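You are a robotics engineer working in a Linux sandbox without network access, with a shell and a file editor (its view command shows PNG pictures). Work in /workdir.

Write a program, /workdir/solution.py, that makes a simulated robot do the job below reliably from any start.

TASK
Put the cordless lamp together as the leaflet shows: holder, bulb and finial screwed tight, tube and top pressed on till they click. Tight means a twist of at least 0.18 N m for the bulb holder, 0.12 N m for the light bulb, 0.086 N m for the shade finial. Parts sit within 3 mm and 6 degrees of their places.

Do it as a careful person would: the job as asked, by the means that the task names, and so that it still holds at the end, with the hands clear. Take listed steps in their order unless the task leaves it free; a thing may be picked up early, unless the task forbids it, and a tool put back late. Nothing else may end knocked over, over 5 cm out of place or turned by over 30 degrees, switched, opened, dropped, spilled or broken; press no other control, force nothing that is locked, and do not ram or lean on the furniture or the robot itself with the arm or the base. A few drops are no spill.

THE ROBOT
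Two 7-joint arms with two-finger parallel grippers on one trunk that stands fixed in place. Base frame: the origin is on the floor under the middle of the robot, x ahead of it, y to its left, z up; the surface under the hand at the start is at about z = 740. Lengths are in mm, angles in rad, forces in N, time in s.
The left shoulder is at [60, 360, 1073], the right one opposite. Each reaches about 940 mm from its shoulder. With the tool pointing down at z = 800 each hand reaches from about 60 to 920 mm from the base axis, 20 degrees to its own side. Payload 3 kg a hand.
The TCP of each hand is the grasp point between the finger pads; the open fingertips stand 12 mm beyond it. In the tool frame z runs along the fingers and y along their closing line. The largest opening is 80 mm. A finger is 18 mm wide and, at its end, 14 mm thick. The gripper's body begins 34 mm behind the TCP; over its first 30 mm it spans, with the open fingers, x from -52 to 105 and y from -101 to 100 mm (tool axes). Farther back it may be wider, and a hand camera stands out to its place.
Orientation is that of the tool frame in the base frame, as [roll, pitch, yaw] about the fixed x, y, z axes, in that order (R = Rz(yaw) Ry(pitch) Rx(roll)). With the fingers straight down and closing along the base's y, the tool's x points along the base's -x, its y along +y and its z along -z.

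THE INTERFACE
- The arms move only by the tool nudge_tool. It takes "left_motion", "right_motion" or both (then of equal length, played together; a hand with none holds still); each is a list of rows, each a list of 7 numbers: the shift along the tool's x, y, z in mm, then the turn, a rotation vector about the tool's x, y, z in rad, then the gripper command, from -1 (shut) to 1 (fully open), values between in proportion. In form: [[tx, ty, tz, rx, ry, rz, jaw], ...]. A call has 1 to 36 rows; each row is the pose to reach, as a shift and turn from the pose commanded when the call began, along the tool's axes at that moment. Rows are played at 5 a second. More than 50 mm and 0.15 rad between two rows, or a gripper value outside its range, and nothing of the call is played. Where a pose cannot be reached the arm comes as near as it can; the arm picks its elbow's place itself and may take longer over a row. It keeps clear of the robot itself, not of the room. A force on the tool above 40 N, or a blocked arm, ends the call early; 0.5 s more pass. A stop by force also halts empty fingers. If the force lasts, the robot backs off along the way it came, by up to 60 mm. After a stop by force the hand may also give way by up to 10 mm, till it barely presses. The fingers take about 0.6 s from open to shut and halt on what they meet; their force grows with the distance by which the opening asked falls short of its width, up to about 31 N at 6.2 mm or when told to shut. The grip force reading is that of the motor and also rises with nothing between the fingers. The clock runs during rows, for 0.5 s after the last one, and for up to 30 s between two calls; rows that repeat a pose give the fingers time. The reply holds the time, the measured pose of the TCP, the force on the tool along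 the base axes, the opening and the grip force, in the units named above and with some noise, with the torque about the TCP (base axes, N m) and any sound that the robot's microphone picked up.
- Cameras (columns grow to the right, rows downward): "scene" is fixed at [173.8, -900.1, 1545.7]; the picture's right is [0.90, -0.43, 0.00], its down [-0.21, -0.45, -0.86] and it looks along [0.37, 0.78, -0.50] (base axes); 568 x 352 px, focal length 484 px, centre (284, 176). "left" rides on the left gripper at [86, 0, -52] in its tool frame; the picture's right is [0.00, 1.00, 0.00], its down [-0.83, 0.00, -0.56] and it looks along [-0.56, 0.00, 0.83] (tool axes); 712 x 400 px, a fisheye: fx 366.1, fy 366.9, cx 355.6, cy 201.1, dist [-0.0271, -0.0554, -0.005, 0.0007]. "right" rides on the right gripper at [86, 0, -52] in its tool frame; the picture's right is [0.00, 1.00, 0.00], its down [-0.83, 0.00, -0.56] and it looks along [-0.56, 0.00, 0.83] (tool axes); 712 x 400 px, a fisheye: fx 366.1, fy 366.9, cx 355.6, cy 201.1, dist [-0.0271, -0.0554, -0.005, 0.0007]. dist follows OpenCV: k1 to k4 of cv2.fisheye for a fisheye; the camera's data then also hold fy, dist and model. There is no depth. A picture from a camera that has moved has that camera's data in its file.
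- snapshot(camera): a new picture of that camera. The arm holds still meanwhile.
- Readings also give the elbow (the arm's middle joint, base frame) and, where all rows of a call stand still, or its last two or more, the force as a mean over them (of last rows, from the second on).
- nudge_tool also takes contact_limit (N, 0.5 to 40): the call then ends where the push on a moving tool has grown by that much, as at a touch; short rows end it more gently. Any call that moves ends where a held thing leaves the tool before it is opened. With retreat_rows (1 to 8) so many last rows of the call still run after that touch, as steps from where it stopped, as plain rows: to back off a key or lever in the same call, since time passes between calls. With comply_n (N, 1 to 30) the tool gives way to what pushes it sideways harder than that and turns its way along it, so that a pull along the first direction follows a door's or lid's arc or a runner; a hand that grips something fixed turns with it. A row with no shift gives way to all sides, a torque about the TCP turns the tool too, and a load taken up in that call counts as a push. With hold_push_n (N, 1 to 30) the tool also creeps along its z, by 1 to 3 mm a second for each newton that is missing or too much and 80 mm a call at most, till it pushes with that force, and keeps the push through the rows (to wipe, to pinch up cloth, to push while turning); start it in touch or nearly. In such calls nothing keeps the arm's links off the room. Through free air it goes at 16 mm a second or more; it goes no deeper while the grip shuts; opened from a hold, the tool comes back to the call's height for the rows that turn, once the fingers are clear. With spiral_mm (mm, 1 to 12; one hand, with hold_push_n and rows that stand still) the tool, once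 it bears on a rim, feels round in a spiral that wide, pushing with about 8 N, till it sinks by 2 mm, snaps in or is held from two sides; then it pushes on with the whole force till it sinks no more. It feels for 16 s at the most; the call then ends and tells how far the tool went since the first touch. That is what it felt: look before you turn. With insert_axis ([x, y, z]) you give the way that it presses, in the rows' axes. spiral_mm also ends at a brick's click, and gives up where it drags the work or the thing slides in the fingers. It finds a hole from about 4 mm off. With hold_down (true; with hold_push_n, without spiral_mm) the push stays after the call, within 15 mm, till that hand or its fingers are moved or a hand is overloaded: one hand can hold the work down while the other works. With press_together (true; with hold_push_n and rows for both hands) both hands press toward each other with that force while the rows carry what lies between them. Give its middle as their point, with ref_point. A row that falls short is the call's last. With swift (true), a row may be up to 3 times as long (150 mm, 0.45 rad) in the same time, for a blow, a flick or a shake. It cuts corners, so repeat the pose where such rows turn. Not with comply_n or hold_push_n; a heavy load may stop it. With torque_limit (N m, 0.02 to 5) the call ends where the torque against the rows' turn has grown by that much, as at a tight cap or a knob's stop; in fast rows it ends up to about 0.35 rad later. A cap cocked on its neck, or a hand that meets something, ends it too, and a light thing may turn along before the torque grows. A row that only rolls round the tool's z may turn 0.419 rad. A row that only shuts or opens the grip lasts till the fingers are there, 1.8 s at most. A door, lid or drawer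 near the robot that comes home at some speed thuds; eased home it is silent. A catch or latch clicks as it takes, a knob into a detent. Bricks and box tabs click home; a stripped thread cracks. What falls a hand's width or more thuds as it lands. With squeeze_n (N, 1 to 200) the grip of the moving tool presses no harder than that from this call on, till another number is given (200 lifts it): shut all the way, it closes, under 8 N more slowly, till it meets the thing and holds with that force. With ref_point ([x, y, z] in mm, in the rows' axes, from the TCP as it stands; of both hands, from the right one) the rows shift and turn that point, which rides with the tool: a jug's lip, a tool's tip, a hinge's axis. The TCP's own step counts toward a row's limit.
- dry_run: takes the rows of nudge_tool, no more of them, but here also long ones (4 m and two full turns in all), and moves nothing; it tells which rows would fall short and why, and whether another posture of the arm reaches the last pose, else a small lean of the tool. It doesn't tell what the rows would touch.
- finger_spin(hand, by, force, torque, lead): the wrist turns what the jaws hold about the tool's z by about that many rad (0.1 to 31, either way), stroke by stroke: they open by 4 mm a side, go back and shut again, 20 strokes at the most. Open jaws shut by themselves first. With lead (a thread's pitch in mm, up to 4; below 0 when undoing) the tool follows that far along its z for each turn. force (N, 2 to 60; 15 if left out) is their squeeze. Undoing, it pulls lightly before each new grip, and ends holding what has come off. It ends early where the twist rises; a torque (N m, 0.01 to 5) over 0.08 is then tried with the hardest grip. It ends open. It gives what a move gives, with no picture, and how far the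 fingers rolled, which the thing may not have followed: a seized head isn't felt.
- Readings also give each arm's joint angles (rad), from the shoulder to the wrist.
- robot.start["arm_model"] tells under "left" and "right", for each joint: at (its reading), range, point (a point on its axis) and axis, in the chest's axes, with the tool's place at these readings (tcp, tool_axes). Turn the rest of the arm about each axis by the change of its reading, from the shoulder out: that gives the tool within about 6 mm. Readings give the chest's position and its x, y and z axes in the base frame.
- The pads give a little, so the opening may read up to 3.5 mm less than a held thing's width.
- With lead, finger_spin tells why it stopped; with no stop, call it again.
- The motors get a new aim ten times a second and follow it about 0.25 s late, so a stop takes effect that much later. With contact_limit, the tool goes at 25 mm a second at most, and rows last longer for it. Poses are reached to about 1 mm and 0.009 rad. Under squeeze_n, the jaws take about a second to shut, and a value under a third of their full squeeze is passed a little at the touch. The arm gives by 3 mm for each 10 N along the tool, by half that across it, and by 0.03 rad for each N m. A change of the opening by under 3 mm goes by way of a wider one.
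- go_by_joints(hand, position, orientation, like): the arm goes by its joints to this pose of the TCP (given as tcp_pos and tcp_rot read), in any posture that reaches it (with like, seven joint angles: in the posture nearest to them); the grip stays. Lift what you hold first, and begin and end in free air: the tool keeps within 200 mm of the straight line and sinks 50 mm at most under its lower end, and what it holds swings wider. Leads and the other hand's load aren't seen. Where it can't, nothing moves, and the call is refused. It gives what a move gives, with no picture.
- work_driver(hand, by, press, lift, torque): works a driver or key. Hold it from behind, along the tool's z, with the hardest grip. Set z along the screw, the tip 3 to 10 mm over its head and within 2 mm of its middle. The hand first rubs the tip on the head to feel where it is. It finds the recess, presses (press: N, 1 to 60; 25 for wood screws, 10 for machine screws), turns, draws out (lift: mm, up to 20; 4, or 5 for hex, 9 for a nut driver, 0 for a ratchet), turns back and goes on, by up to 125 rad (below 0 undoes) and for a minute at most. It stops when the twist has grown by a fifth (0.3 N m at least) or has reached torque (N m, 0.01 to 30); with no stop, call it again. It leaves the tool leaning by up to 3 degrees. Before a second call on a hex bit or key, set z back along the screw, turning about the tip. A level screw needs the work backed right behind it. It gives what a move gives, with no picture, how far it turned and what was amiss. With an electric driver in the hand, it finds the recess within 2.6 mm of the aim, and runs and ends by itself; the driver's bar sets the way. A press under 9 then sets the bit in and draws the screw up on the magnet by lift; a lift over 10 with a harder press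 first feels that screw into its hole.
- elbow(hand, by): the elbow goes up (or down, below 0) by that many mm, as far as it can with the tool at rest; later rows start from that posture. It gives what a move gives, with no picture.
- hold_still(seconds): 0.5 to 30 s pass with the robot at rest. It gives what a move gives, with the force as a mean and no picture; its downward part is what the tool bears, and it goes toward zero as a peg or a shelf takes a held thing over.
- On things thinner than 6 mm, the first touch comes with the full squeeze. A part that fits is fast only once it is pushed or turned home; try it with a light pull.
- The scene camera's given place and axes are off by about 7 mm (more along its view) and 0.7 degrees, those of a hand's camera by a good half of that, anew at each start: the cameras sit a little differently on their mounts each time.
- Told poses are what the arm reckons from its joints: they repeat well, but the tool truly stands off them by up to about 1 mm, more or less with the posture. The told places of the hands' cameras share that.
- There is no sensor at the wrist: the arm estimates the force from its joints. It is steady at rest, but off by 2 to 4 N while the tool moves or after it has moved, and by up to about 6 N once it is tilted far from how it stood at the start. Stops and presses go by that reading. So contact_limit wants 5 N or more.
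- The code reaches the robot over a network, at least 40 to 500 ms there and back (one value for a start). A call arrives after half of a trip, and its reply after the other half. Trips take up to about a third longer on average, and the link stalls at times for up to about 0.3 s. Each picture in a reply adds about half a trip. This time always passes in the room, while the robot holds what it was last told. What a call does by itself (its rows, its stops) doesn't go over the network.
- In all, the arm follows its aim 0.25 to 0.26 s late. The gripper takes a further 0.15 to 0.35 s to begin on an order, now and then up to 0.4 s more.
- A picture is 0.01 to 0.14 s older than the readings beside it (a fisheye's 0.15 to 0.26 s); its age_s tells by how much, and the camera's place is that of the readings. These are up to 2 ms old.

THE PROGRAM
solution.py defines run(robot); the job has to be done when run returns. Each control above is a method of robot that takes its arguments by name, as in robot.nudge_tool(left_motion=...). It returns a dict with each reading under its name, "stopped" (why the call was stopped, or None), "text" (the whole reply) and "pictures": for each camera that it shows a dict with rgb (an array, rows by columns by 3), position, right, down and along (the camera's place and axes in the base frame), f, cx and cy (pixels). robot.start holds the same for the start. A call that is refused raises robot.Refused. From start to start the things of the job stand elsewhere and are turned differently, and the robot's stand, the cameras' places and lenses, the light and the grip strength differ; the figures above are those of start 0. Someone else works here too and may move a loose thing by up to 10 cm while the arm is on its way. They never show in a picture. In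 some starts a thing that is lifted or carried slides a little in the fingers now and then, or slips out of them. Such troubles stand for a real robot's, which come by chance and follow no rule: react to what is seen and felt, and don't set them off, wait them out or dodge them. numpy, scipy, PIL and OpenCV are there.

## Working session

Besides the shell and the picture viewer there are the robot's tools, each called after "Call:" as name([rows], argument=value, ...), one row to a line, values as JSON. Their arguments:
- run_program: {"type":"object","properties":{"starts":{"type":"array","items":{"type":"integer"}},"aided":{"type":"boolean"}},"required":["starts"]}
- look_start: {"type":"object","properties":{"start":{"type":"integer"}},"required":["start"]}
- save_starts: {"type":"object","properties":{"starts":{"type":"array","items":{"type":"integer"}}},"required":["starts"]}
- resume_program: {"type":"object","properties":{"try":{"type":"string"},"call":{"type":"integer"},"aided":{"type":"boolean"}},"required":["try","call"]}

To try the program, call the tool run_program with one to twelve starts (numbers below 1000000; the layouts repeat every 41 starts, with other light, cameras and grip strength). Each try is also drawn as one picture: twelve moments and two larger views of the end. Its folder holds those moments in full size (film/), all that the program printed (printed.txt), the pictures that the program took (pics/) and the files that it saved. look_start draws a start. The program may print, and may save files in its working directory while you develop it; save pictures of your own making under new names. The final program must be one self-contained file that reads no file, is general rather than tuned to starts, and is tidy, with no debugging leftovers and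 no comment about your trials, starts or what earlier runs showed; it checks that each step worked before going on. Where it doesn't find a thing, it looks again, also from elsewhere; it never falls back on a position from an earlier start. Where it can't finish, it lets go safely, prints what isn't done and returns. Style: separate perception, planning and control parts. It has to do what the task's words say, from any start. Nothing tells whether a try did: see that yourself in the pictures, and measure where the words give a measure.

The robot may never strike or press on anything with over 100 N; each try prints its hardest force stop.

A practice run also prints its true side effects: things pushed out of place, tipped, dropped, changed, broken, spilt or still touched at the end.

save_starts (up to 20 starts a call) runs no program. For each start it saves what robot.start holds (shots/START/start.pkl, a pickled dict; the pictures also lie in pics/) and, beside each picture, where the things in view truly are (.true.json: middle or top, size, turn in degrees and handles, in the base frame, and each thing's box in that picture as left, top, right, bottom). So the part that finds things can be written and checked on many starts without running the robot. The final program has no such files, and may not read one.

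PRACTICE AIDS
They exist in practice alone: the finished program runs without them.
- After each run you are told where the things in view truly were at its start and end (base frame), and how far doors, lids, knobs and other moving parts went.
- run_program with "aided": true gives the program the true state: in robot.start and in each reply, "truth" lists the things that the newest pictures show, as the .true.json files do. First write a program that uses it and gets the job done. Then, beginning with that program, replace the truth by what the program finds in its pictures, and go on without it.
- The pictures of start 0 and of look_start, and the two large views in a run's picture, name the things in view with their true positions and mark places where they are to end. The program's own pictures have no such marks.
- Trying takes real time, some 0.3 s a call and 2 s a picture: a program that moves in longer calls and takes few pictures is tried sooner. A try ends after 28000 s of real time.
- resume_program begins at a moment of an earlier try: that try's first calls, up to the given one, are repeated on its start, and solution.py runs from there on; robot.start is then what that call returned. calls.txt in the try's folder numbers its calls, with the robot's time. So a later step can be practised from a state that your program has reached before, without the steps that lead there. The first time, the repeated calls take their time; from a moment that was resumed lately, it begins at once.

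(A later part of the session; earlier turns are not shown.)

```bash
cd /workdir; ls; wc -l src/*.py; cat src/e_control.py
```

```text
dev
pics
runs
shots
solution.py
src
src_015
start0
view
  152 src/a_parts.py
  265 src/b_percep.py
  256 src/c_find.py
  416 src/d_plan.py
  580 src/e_control.py
 1669 total


# ======================================================================================
# Control
# ======================================================================================

SLIDE = 22.0        # how much lower a part may hang after it has slid in the fingers


class Setback(Exception):
    """A step has not worked, and can be tried again."""


class Slipped(Setback):
    """The part has left the fingers."""


class Stuck(Exception):
    """The job cannot be finished."""


class Arm(Limb):
    """Moves one hand, and takes pictures with its camera."""
    GIVE = 0.6          # mm by which the arm yields to each newton that it presses with

    def __init__(self, robot, side):
        start = robot.start
        shoulder = np.array(start["chest position"]) + start["arm_model"][side]["point"][0] @ np.array(start["chest axes"])
        super().__init__(side, shoulder)
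        self.robot, self.jaw, self.hold, self.clicks = robot, 1.0, None, 0
        self.read(start)
        self.aim = self.point, self.axes
        self.lens = Lens(start["pictures"][side], self.point, self.axes)

    def read(self, reply):
        self.point = np.array(reply[f"{self.side}_tcp_pos"], float)
        self.axes = Rotation.from_euler("xyz", reply[f"{self.side}_tcp_rot"]).as_matrix()
        self.force = np.array(reply[f"{self.side}_force"], float)
        self.width = reply[f"{self.side}_gripper_width"]
        self.joints = reply[f"{self.side}_joint angles"]
        self.stopped = reply["stopped"]
        self.clicks += any(sound in str(reply.get("heard")) for sound in ("snap", "click"))

    def check_hold(self):
        if self.hold and self.width < self.hold.part.width / 2:
            part, self.hold = self.hold.part, None
            raise Slipped(f"the {part.name} has slipped out")

    @property
    def stance(self):
        """Where the hand was last told to be."""
        point, axes = self.aim
        wound = self.bearing(point) + self.winding * self.joints[6]
        yaw = wound + wrapped(np.arctan2(-axes[0, 1], axes[1, 1]) - wound)
        return Stance(point, yaw, float(np.arctan2(axes[2, 0], -axes[2, 2])))

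    def rows_to(self, stances):
        point, axes = self.aim
        return [[*map(float, (stance.point - point) @ axes), *map(float, Rotation.from_matrix(axes.T @ stance.axes).as_rotvec()), self.jaw]
                for stance in stances]

    def steps(self, stances, stride, turn):
        """The way through the stances, cut into steps no longer than these."""
        steps = []
        for start, end in itertools.pairwise([self.stance, *stances]):
            count = max(np.linalg.norm(end.point - start.point) / stride, np.hypot(end.yaw - start.yaw, end.tilt - start.tilt) / turn)
            steps += [self.drawn_in(start.toward(end, share)) for share in np.linspace(0, 1, int(count) + 2)[1:-1]] + [end]
        return steps

    def can_follow(self, stances):
        """Asks the robot, without moving, whether the arm gets through these stances."""
        reply = self.robot.dry_run(**{f"{self.side}_motion": self.rows_to(self.steps(stances, 1000.0, 0.6))})
        return "every row is in reach" in reply["text"]

    def play(self, steps, **options):
        self.read(self.robot.nudge_tool(**{f"{self.side}_motion": self.rows_to(steps)}, **options))
        goal = steps[-1]
        astray = np.linalg.norm(self.point - goal.point)
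        share = 1.0 if self.stopped or astray > 4 or "hold_push_n" in options else 0.4
        self.aim = (goal.point + share * (self.point - goal.point),
                    goal.axes @ turned(share * Rotation.from_matrix(goal.axes.T @ self.axes).as_rotvec()))
        self.check_hold()
        return astray

    def go(self, *stances, stride=45.0):
        """Through free air."""
        steps = self.steps(stances, stride, 0.135)
        for first in range(0, len(steps), 21):
            astray = self.play(steps[first:first + 21] + steps[-1:] * (first + 21 >= len(steps)))
            if self.stopped or astray > 12:
                raise Setback(f"the {self.side} arm did not get through")

    def settle(self, stance):
        """Takes a stance that is near, as exactly as the arm can."""
        for _ in range(3):
            self.go(stance)
            if np.linalg.norm((self.point - stance.point)[:2]) < 0.45:
                return

    def lower(self, stance, stride, limit=6.0):
        """Down to a stance, or until the hand meets something; tells whether it got there."""
        for _ in range(5):
            before = self.point[2]
            self.play(self.steps([stance], stride, 0.1)[:36], contact_limit=limit)
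            if self.point[2] < stance.point[2] + 1.2:
                return True
            if self.point[2] > before - 1 or (self.stopped and self.force[2] > 0.7 * limit):
                break
        return False

    def swing_to(self, stance):
        """To a stance by the joints, so that the elbow ends on top; stays where it is if there is no such way."""
        with contextlib.suppress(self.robot.Refused):
            self.read(self.robot.go_by_joints(hand=self.side, position=stance.point.tolist(), like=self.posture(stance),
                                              orientation=Rotation.from_matrix(stance.axes).as_euler("xyz").tolist()))
            self.aim = self.point, self.axes
            self.check_hold()

    def push(self, newtons, **options):
        """Presses straight down with that force, and eases off again."""
        self.play([self.stance] * 6, hold_push_n=newtons, **options)
        if self.force[2] > 6:
            self.play([self.stance.raised(self.GIVE * self.force[2])])

    def fingers(self, opening):
        """Opens the fingers that wide, or shuts them for 0."""
        self.jaw, self.hold = opening / 40 - 1.0, None
        self.play([self.stance])

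    def spin(self, by, torque, lead):
        """Turns what lies between the fingers; gives how far, and whether the twist was reached."""
        self.hold = None
        reply = self.robot.finger_spin(hand=self.side, by=by, force=20, torque=torque, lead=lead)
        self.read(reply)
        self.aim, self.jaw = (self.point, self.axes), self.width / 40 - 1.0
        return abs(float(reply["fingers rolled"])), "rose to the torque" in (self.stopped or "")

    def look(self):
        return Picture(self.robot.snapshot(camera=self.side)["pictures"][self.side], self.lens, self.width)

    @property
    def underside(self):
        """The height over the table of the held part's underside."""
        return (self.point + self.axes @ self.hold.base)[2] - TABLE


# x, y, yaw and tilt of the hands, the angles in degrees; the second round is for what the first has missed
SURVEYS = (
    {"left": [(400, 300, 0, 5), (640, 130, 65, 0), (640, 330, -65, 0), (640, 280, 5, -10), (520, 150, 0, 0)],
     "right": [(400, -300, 0, 5), (640, -330, 65, 0), (640, -30, -65, 0), (640, -230, 0, -12), (520, -30, 0, 0)]},
    {"left": [(380, 120, 0, 12), (520, 330, -40, 0), (740, 200, 75, 0), (740, 300, -80, 0), (540, 60, 50, 0)],
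     "right": [(380, -120, 0, 12), (520, -380, 35, 0), (740, -300, 80, 0), (720, -120, -75, 0), (520, -100, -50, 0)]},
)


class Job:
    """Puts the lamp together, part by part, and checks each."""

    def __init__(self, robot):
        self.arms = [Arm(robot, side) for side in SIDES]
        self.planner = Planner(self.arms)
        self.scene = Scene()
        self.lamp_views = {}        # for each arm, the number of parts on the lamp and its last pictures of it
        self.landmarks = {}         # for each thing that has not been touched since, its name in the calibration
        self.fast = set()           # the parts that were felt to be tight or heard to click
        self.done = []              # the parts that were also seen in their places

    def assemble(self):
        self.with_retries(self.take_stock)
        self.with_retries(self.bring_foot_in_reach)
        for part in ORDER:
            self.with_retries(self.install, part)
            self.done.append(part)

    def with_retries(self, step, *arguments):
        trouble = None
        for _ in range(14):
            try:
                if step(*arguments):
                    return
            except Setback as setback:
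                trouble = setback
        raise Stuck(trouble or "no way to go on was found")

    # ---- moving about ----

    def make_way_for(self, arm):
        for other in self.arms:
            if other is not arm:
                self.park(other)

    def travel(self, arm, goal):
        self.make_way_for(arm)
        self.cross(arm, goal)

    def park(self, arm):
        if np.linalg.norm(arm.point - arm.home.point) > 10:
            self.cross(arm, arm.home)

    def cross(self, arm, goal):
        """Over everything to a stance, with the elbow kept from wandering sideways."""
        up, over, goal = self.planner.way(self.scene, arm, arm.stance, goal, arm.hold)
        far = np.linalg.norm(over.point - up.point) > 120
        if (far and arm.folded(over)) or abs(arm.joints[2]) > 0.3:
            up, over = (arm.drawn_in(stance.raised(30)) for stance in (up, over))
            arm.go(up)
            arm.swing_to(over if arm.folded(over) else up)
            arm.go(over, goal)
        else:
            arm.go(up, over, goal)

    def withdraw(self, arm):
        """Straight up, clear of everything, with the fingers wide open."""
        here = arm.stance
        arm.go(here.raised(15), self.planner.way(self.scene, arm, here, here.raised(15))[1], stride=25.0)
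        arm.fingers(80)

    # ---- looking ----

    def survey(self, stations):
        pictures = []
        for arm in self.arms:
            for x, y, yaw, tilt in stations[arm.side]:
                self.travel(arm, Stance(np.array([x, y, arm.home.point[2]]), *np.radians([yaw, tilt])))
                pictures.append(arm.look())
        return pictures

    def look_round(self, arm, xy, count):
        pictures = []
        for stance in self.planner.views_round(self.scene, arm, xy, count):
            self.travel(arm, stance)
            pictures.append(arm.look())
        return pictures

    def learn_from(self, part, pose, pictures):
        note_sightings(part, pose, pictures, self.landmarks.setdefault(part, object()), 6)

    def recalibrate(self):
        calibrate([arm.lens for arm in self.arms])

    def take_stock(self):
        """Finds the foot, the parts and the clutter, and calibrates the cameras on them."""
        pictures, found = [], {}
        for stations in SURVEYS:
            pictures += self.survey(stations)
            calibrate_on_table(pictures, [arm.lens for arm in self.arms])
            found = {find.part: find.pose for find in find_standing((FOOT, *ORDER), pictures)}
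            if len(found) > len(ORDER):
                break
        if FOOT not in found:
            raise Stuck("the lamp foot was not found")
        for part, pose in found.items():
            self.learn_from(part, pose, pictures)
        self.recalibrate()
        self.scene.clutter = clutter_posts(pictures, found.items())
        self.scene.lamp, self.scene.loose = found.pop(FOOT).base[:2], found
        self.scene.unseen = set(ORDER) - set(found)
        return True

    def nearest_arm(self, xy):
        return min(self.arms, key=lambda arm: np.linalg.norm(arm.shoulder[:2] - xy))

    def search(self, part, near=None):
        """Looks for a part that is not where it was: round that place first, then everywhere."""
        def find_round(place):
            return find_anyhow(part, self.look_round(self.nearest_arm(place), place, 3),
                               lambda xy: np.linalg.norm(xy - place) < 190 and self.scene.has_room(part, xy))

        self.scene.loose.pop(part, None)
        self.landmarks.pop(part, None)
        find = None if near is None else find_round(near)
        if find and find.pose.lean > 0 and np.linalg.norm(find.xy - near) > 50:
            find = find_round(find.xy)
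        for stations in SURVEYS:
            if not find:
                find = find_anyhow(part, self.survey(stations), lambda xy: self.scene.has_room(part, xy))
                find = find and find_round(find.xy)
        if find:
            self.scene.place(part, find.pose)

    def inspect_lamp(self, arm):
        """Looks at the lamp from several sides and measures its place; gives the pictures."""
        scene = self.scene
        for attempt in range(4):
            pictures = self.look_round(arm, scene.lamp, 2 if arm in self.lamp_views else 3)
            place = find_lamp(scene.count, pictures, scene.lamp)
            if place is not None:
                break
            self.forget_lamp()
            place = find_lamp(scene.count, self.survey(SURVEYS[attempt % 2]) if attempt else pictures)
            scene.lamp = scene.lamp if place is None else place
        else:
            raise Stuck("the lamp is not seen")
        if np.linalg.norm(place - scene.lamp) > 2.5:
            self.forget_lamp()
        if scene.count == 0:
            self.learn_from(FOOT, standing(place), pictures)
            self.recalibrate()
        scene.lamp, self.lamp_views[arm] = place, (scene.count, pictures)
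        return pictures

    def forget_lamp(self):
        self.landmarks.pop(FOOT, None)
        self.lamp_views.clear()

    def lamp_for(self, arm):
        """The lamp's place by this arm's pictures, with all that has been learnt of its camera since."""
        place = find_lamp(*self.lamp_views[arm], self.scene.lamp)
        return self.scene.lamp if place is None else place

    # ---- taking a part and setting it down ----

    def feasible(self, plans):
        """The first of the plans that its arm can follow."""
        for plan in plans[:30]:
            arm, hold = plan.limb, plan.hold
            if plan.spot is None:
                goal = hold.stance(self.scene.lamp, hold.part.lands, plan.yaw)
            else:
                goal = hold.stance(plan.spot, 0.0, plan.yaw, plan.tilt)
            self.make_way_for(arm)
            if arm.can_follow(self.planner.way(self.scene, arm, arm.stance, plan.grasp)
                              + self.planner.way(self.scene, arm, plan.grasp, goal, hold)):
                return plan
        return None

    def sighted(self, arm, part, pose, span):
        """The pose of a part in a new picture; searches for the part if it is no longer there."""
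        picture = arm.look()
        find = fitted([picture], part, shifted(pose), [span, span], Trace.support)
        if find.score < 0.23:
            self.withdraw(arm)
            self.search(part, pose.at(part.middle)[:2])
            raise Setback(f"the {part.name} was not where it had been")
        if pose.lean == 0:
            self.learn_from(part, find.pose, [picture])
            self.recalibrate()
            find = fitted([picture], part, shifted(find.pose), [3, 3])
        return find.pose

    def take(self, plan):
        """Grips a part; gives the depth in the hand at which it is then seen."""
        arm, part, scene = plan.limb, plan.hold.part, self.scene
        pose = scene.pose_of(part)
        hover = pose.at(part.middle)[2] + part.extent(part.middle, pose.lean) + 30
        self.travel(arm, arm.drawn_in(plan.grasp.at_height(hover + 70)))
        if part is not FOOT:
            pose = self.sighted(arm, part, pose, 12)
            arm.go(arm.drawn_in(grasp_of(part, pose, plan.grasp.yaw, plan.grasp.tilt)[0].at_height(hover)))
            pose = scene.loose[part] = self.sighted(arm, part, pose, 5)
        stance, hold = grasp_of(part, pose, plan.grasp.yaw, plan.grasp.tilt)
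        self.landmarks.pop(part, None)
        arm.jaw = hold.opening / 40 - 1.0
        arm.settle(stance.at_height(hover - 10))
        if arm.lower(stance, 6.0, limit=8.0):
            arm.fingers(0)
            if abs(arm.width - part.width) < 5:
                hold.base = (pose.base - arm.point) @ arm.axes * [1, 0, 1]
                arm.hold = hold
                depth = depth_in_hand(arm.look(), part, hold.base, hold.axis)
                self.recalibrate()
                return depth
            arm.fingers(hold.opening)
        self.withdraw(arm)
        if part is not FOOT:
            self.search(part, pose.at(part.middle)[:2])
        raise Setback(f"the {part.name} could not be gripped")

    def set_down(self, arm, spot, yaw, tilt):
        """Lowers the held part onto the table and lets go."""
        hold = arm.hold
        self.travel(arm, hold.stance(spot, 20 + SLIDE, yaw, tilt))
        if arm.lower(hold.stance(spot, 10.0, yaw, tilt), 5.0, limit=8.0):
            arm.lower(hold.stance(spot, -2.5, yaw, tilt), 1.0, limit=5.0)
        if arm.point[2] > hold.stance(spot, SLIDE, yaw, tilt).point[2]:
            raise Setback(f"the {hold.part.name} did not get down to the table")
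        arm.fingers(hold.opening)
        if hold.part is FOOT:
            self.scene.lamp = spot
            self.forget_lamp()
        else:
            self.scene.place(hold.part, standing(spot))
        self.withdraw(arm)
        if abs(tilt - hold.slant) > 0.1:
            self.search(hold.part, spot)

    def put_aside(self, arm):
        """Sets the held part down again, to take it anew."""
        hold, tried = arm.hold, []
        for _ in range(4):
            spot = self.planner.free_spot(self.scene, hold.part, arm, tried)
            tried.append(spot)
            for _, yaw, tilt in self.planner.setting_down(self.scene, arm, hold, spot)[:4]:
                if arm.can_follow(self.planner.way(self.scene, arm, arm.stance, hold.stance(spot, 0.0, yaw, tilt), hold)):
                    try:
                        return self.set_down(arm, spot, yaw, tilt)
                    except Setback:
                        if not arm.hold:
                            raise
                        break
        raise Stuck(f"the {hold.part.name} cannot be set down")

    def carry_out(self, plan):
        """Takes a part, and sets it down or mounts it."""
        arm, part = plan.limb, plan.hold.part
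        if plan.spot is None and self.lamp_views.get(arm, [None])[0] != self.scene.count:
            self.inspect_lamp(arm)
        self.scene.misses.append(plan.grasp)
        depth = self.take(plan)
        self.scene.misses.pop()
        with self.following_if_it_falls(arm, part):
            try:
                if plan.spot is None:
                    self.mount(arm, plan.yaw, depth)
                else:
                    self.set_down(arm, plan.spot, plan.yaw, plan.tilt)
            except Setback:
                if arm.hold:
                    self.put_aside(arm)
                raise

    @contextlib.contextmanager
    def following_if_it_falls(self, arm, part):
        """Searches for the part if it slips out meanwhile."""
        try:
            yield
        except Slipped:
            place = arm.point[:2]
            self.withdraw(arm)
            if part is not FOOT:
                self.search(part, place)
            raise

    def bring_foot_in_reach(self):
        place = self.planner.foot_place(self.scene)
        if place is None:
            return True
        blocking = [part for part, pose in self.scene.loose.items()
                    if np.linalg.norm(pose.base[:2] - place) < FOOT.radius + part.radius + 12]
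        if blocking:
            plan = self.feasible(self.planner.shifting_plans(self.scene, blocking[0]))
        else:
            self.inspect_lamp(self.nearest_arm(self.scene.lamp))
            plan = self.feasible(self.planner.shifting_plans(self.scene, FOOT, place))
        if plan:
            self.carry_out(plan)
        return not (plan and blocking)

    # ---- mounting ----

    def install(self, part):
        """One step toward having a part on the lamp; tells whether it sits there and is fast."""
        scene = self.scene
        if part in scene.loose:
            other = self.planner.in_the_way(scene, part)
            plan = other and self.feasible(self.planner.shifting_plans(scene, other))
            plan = plan or self.feasible(self.planner.plans(scene, part))
            if not plan:
                self.search(part, scene.loose[part].at(part.middle)[:2])
                raise Setback(f"no arm can take the {part.name}")
            self.carry_out(plan)
            if plan.spot is not None:
                return False
            arm = plan.limb
        else:
            arm = min(self.arms, key=lambda arm: self.planner.mounting(scene, arm, upright_hold(part))[0])
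        height = self.height_of(arm, part)
        if height is None:
            self.search(part)
            raise Setback(f"the {part.name} is not on the lamp")
        if height < part.seat + 3 and (part in self.fast or part.fixing == "loose"):
            return True
        self.seat_again(arm, part, height)
        raise Setback(f"the {part.name} does not sit fast in its place")

    def height_of(self, arm, part):
        """Looks at the lamp; gives the height of a part on it, or None if it is not there."""
        self.scene.count = ORDER.index(part) + 1
        height = height_on_lamp(part, self.scene.lamp, self.inspect_lamp(arm))
        if height is None:
            self.scene.count -= 1
            self.fast.discard(part)
        return height

    def mount(self, arm, yaw, depth):
        """Brings the held part over the lamp and puts it on."""
        hold, part, xy = arm.hold, arm.hold.part, self.lamp_for(arm)
        self.travel(arm, arm.drawn_in(hold.stance(xy, lamp_with(self.scene.count).height + SLIDE, yaw)))
        picture = arm.look()
        if part.radius < FOOT.radius and not lamp_is_at(self.scene.count, picture, xy):
            self.forget_lamp()
            raise Setback("the lamp is not where it was")
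        if part.fixing != "loose" and abs(depth_in_hand(picture, part, hold.base, hold.axis) - depth) > 1.8:
            raise Setback(f"the {part.name} has slid in the fingers")
        arm.clicks = 0
        self.insert(arm, xy, yaw)
        del self.scene.loose[part]
        self.scene.count += 1
        self.fasten(arm, part)

    def insert(self, arm, xy, yaw):
        """Lowers the held part until it is in its hole or over its pin."""
        hold, part = arm.hold, arm.hold.part
        entered = part.brink - min(8.0, 0.6 * (part.brink - part.lands))
        home = hold.stance(xy, part.lands - (0 if part.lands > part.seat and part.fixing == "loose" else 3), yaw)
        poised = hold.stance(xy, part.brink + 7, yaw)
        if arm.lower(poised, 5.0, limit=8.0):
            arm.settle(poised)
            arm.lower(home, 1.5)
        if entered < arm.underside < part.brink + 10:
            arm.push(8, spiral_mm=4, insert_axis=list(map(float, -UP @ arm.axes)))
            if part.lands + 3 < arm.underside < entered:
                arm.lower(replace(home, point=np.r_[arm.point[:2], home.point[2]]), 1.5)
        if arm.underside > entered:
            self.forget_lamp()
            raise Setback(f"the {part.name} did not go on")

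    def fasten(self, arm, part):
        """Screws or presses home the part between the fingers, and lets go."""
        arm.hold = None
        if self.screw(arm, part) if part.fixing == "screw" else part.fixing == "click" and self.press(arm):
            self.fast.add(part)
        arm.fingers(min(80.0, part.width + 24))
        self.withdraw(arm)

    def screw(self, arm, part):
        """Turns a part until it is tight; tells whether it became so."""
        left = 2 * np.pi * ((part.lands - part.seat) / part.pitch + 3)
        while left > 0:
            rolled, tight = arm.spin(min(left, 4 * np.pi), 1.25 * part.tight, part.pitch)
            if tight:
                arm.spin(1.0, 1.6 * part.tight, part.pitch)
                return True
            left -= max(rolled, 2.0)
        return False

    def press(self, arm):
        """Presses harder and harder until a click is heard; tells whether it was."""
        for newtons in (14, 22, 30):
            if not arm.clicks:
                arm.push(newtons)
        return arm.clicks > 0

    def seat_again(self, arm, part, height):
        """Grips a part that is on the lamp but not home, and fastens it anew."""
        hold = upright_hold(part)
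        stance = hold.stance(self.scene.lamp, max(height, part.lands if part.fixing == "loose" else 0.0),
                             self.planner.mounting(self.scene, arm, hold)[1])
        above = arm.drawn_in(stance.at_height(self.scene.skyline() + 20))
        self.travel(arm, above)
        arm.jaw, arm.clicks = hold.opening / 40 - 1.0, 0
        arm.settle(above)
        if not arm.lower(stance, 4.0):
            return self.withdraw(arm)
        arm.fingers(0)
        if part in self.fast and part.fixing == "screw":
            arm.spin(-2 * np.pi, 2 * part.tight, -part.pitch)
        elif part.fixing == "loose":
            arm.lower(stance.raised(part.lands - max(height, part.lands)), 1.5)
        self.fast.discard(part)
        return self.fasten(arm, part)

    def let_go(self):
        """Sets down whatever is still held, and takes both hands away."""
        for arm in self.arms:
            with contextlib.suppress(Setback, Stuck):
                if arm.hold:
                    self.put_aside(arm)
                arm.fingers(80)
                self.park(arm)


def run(robot):
    job = Job(robot)
    try:
        job.assemble()
        print("The lamp is together.")
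    except (Stuck, robot.Refused) as trouble:
        print(f"Not done: {', '.join(part.name for part in ORDER if part not in job.done)} ({trouble}).")
    job.let_go()
```

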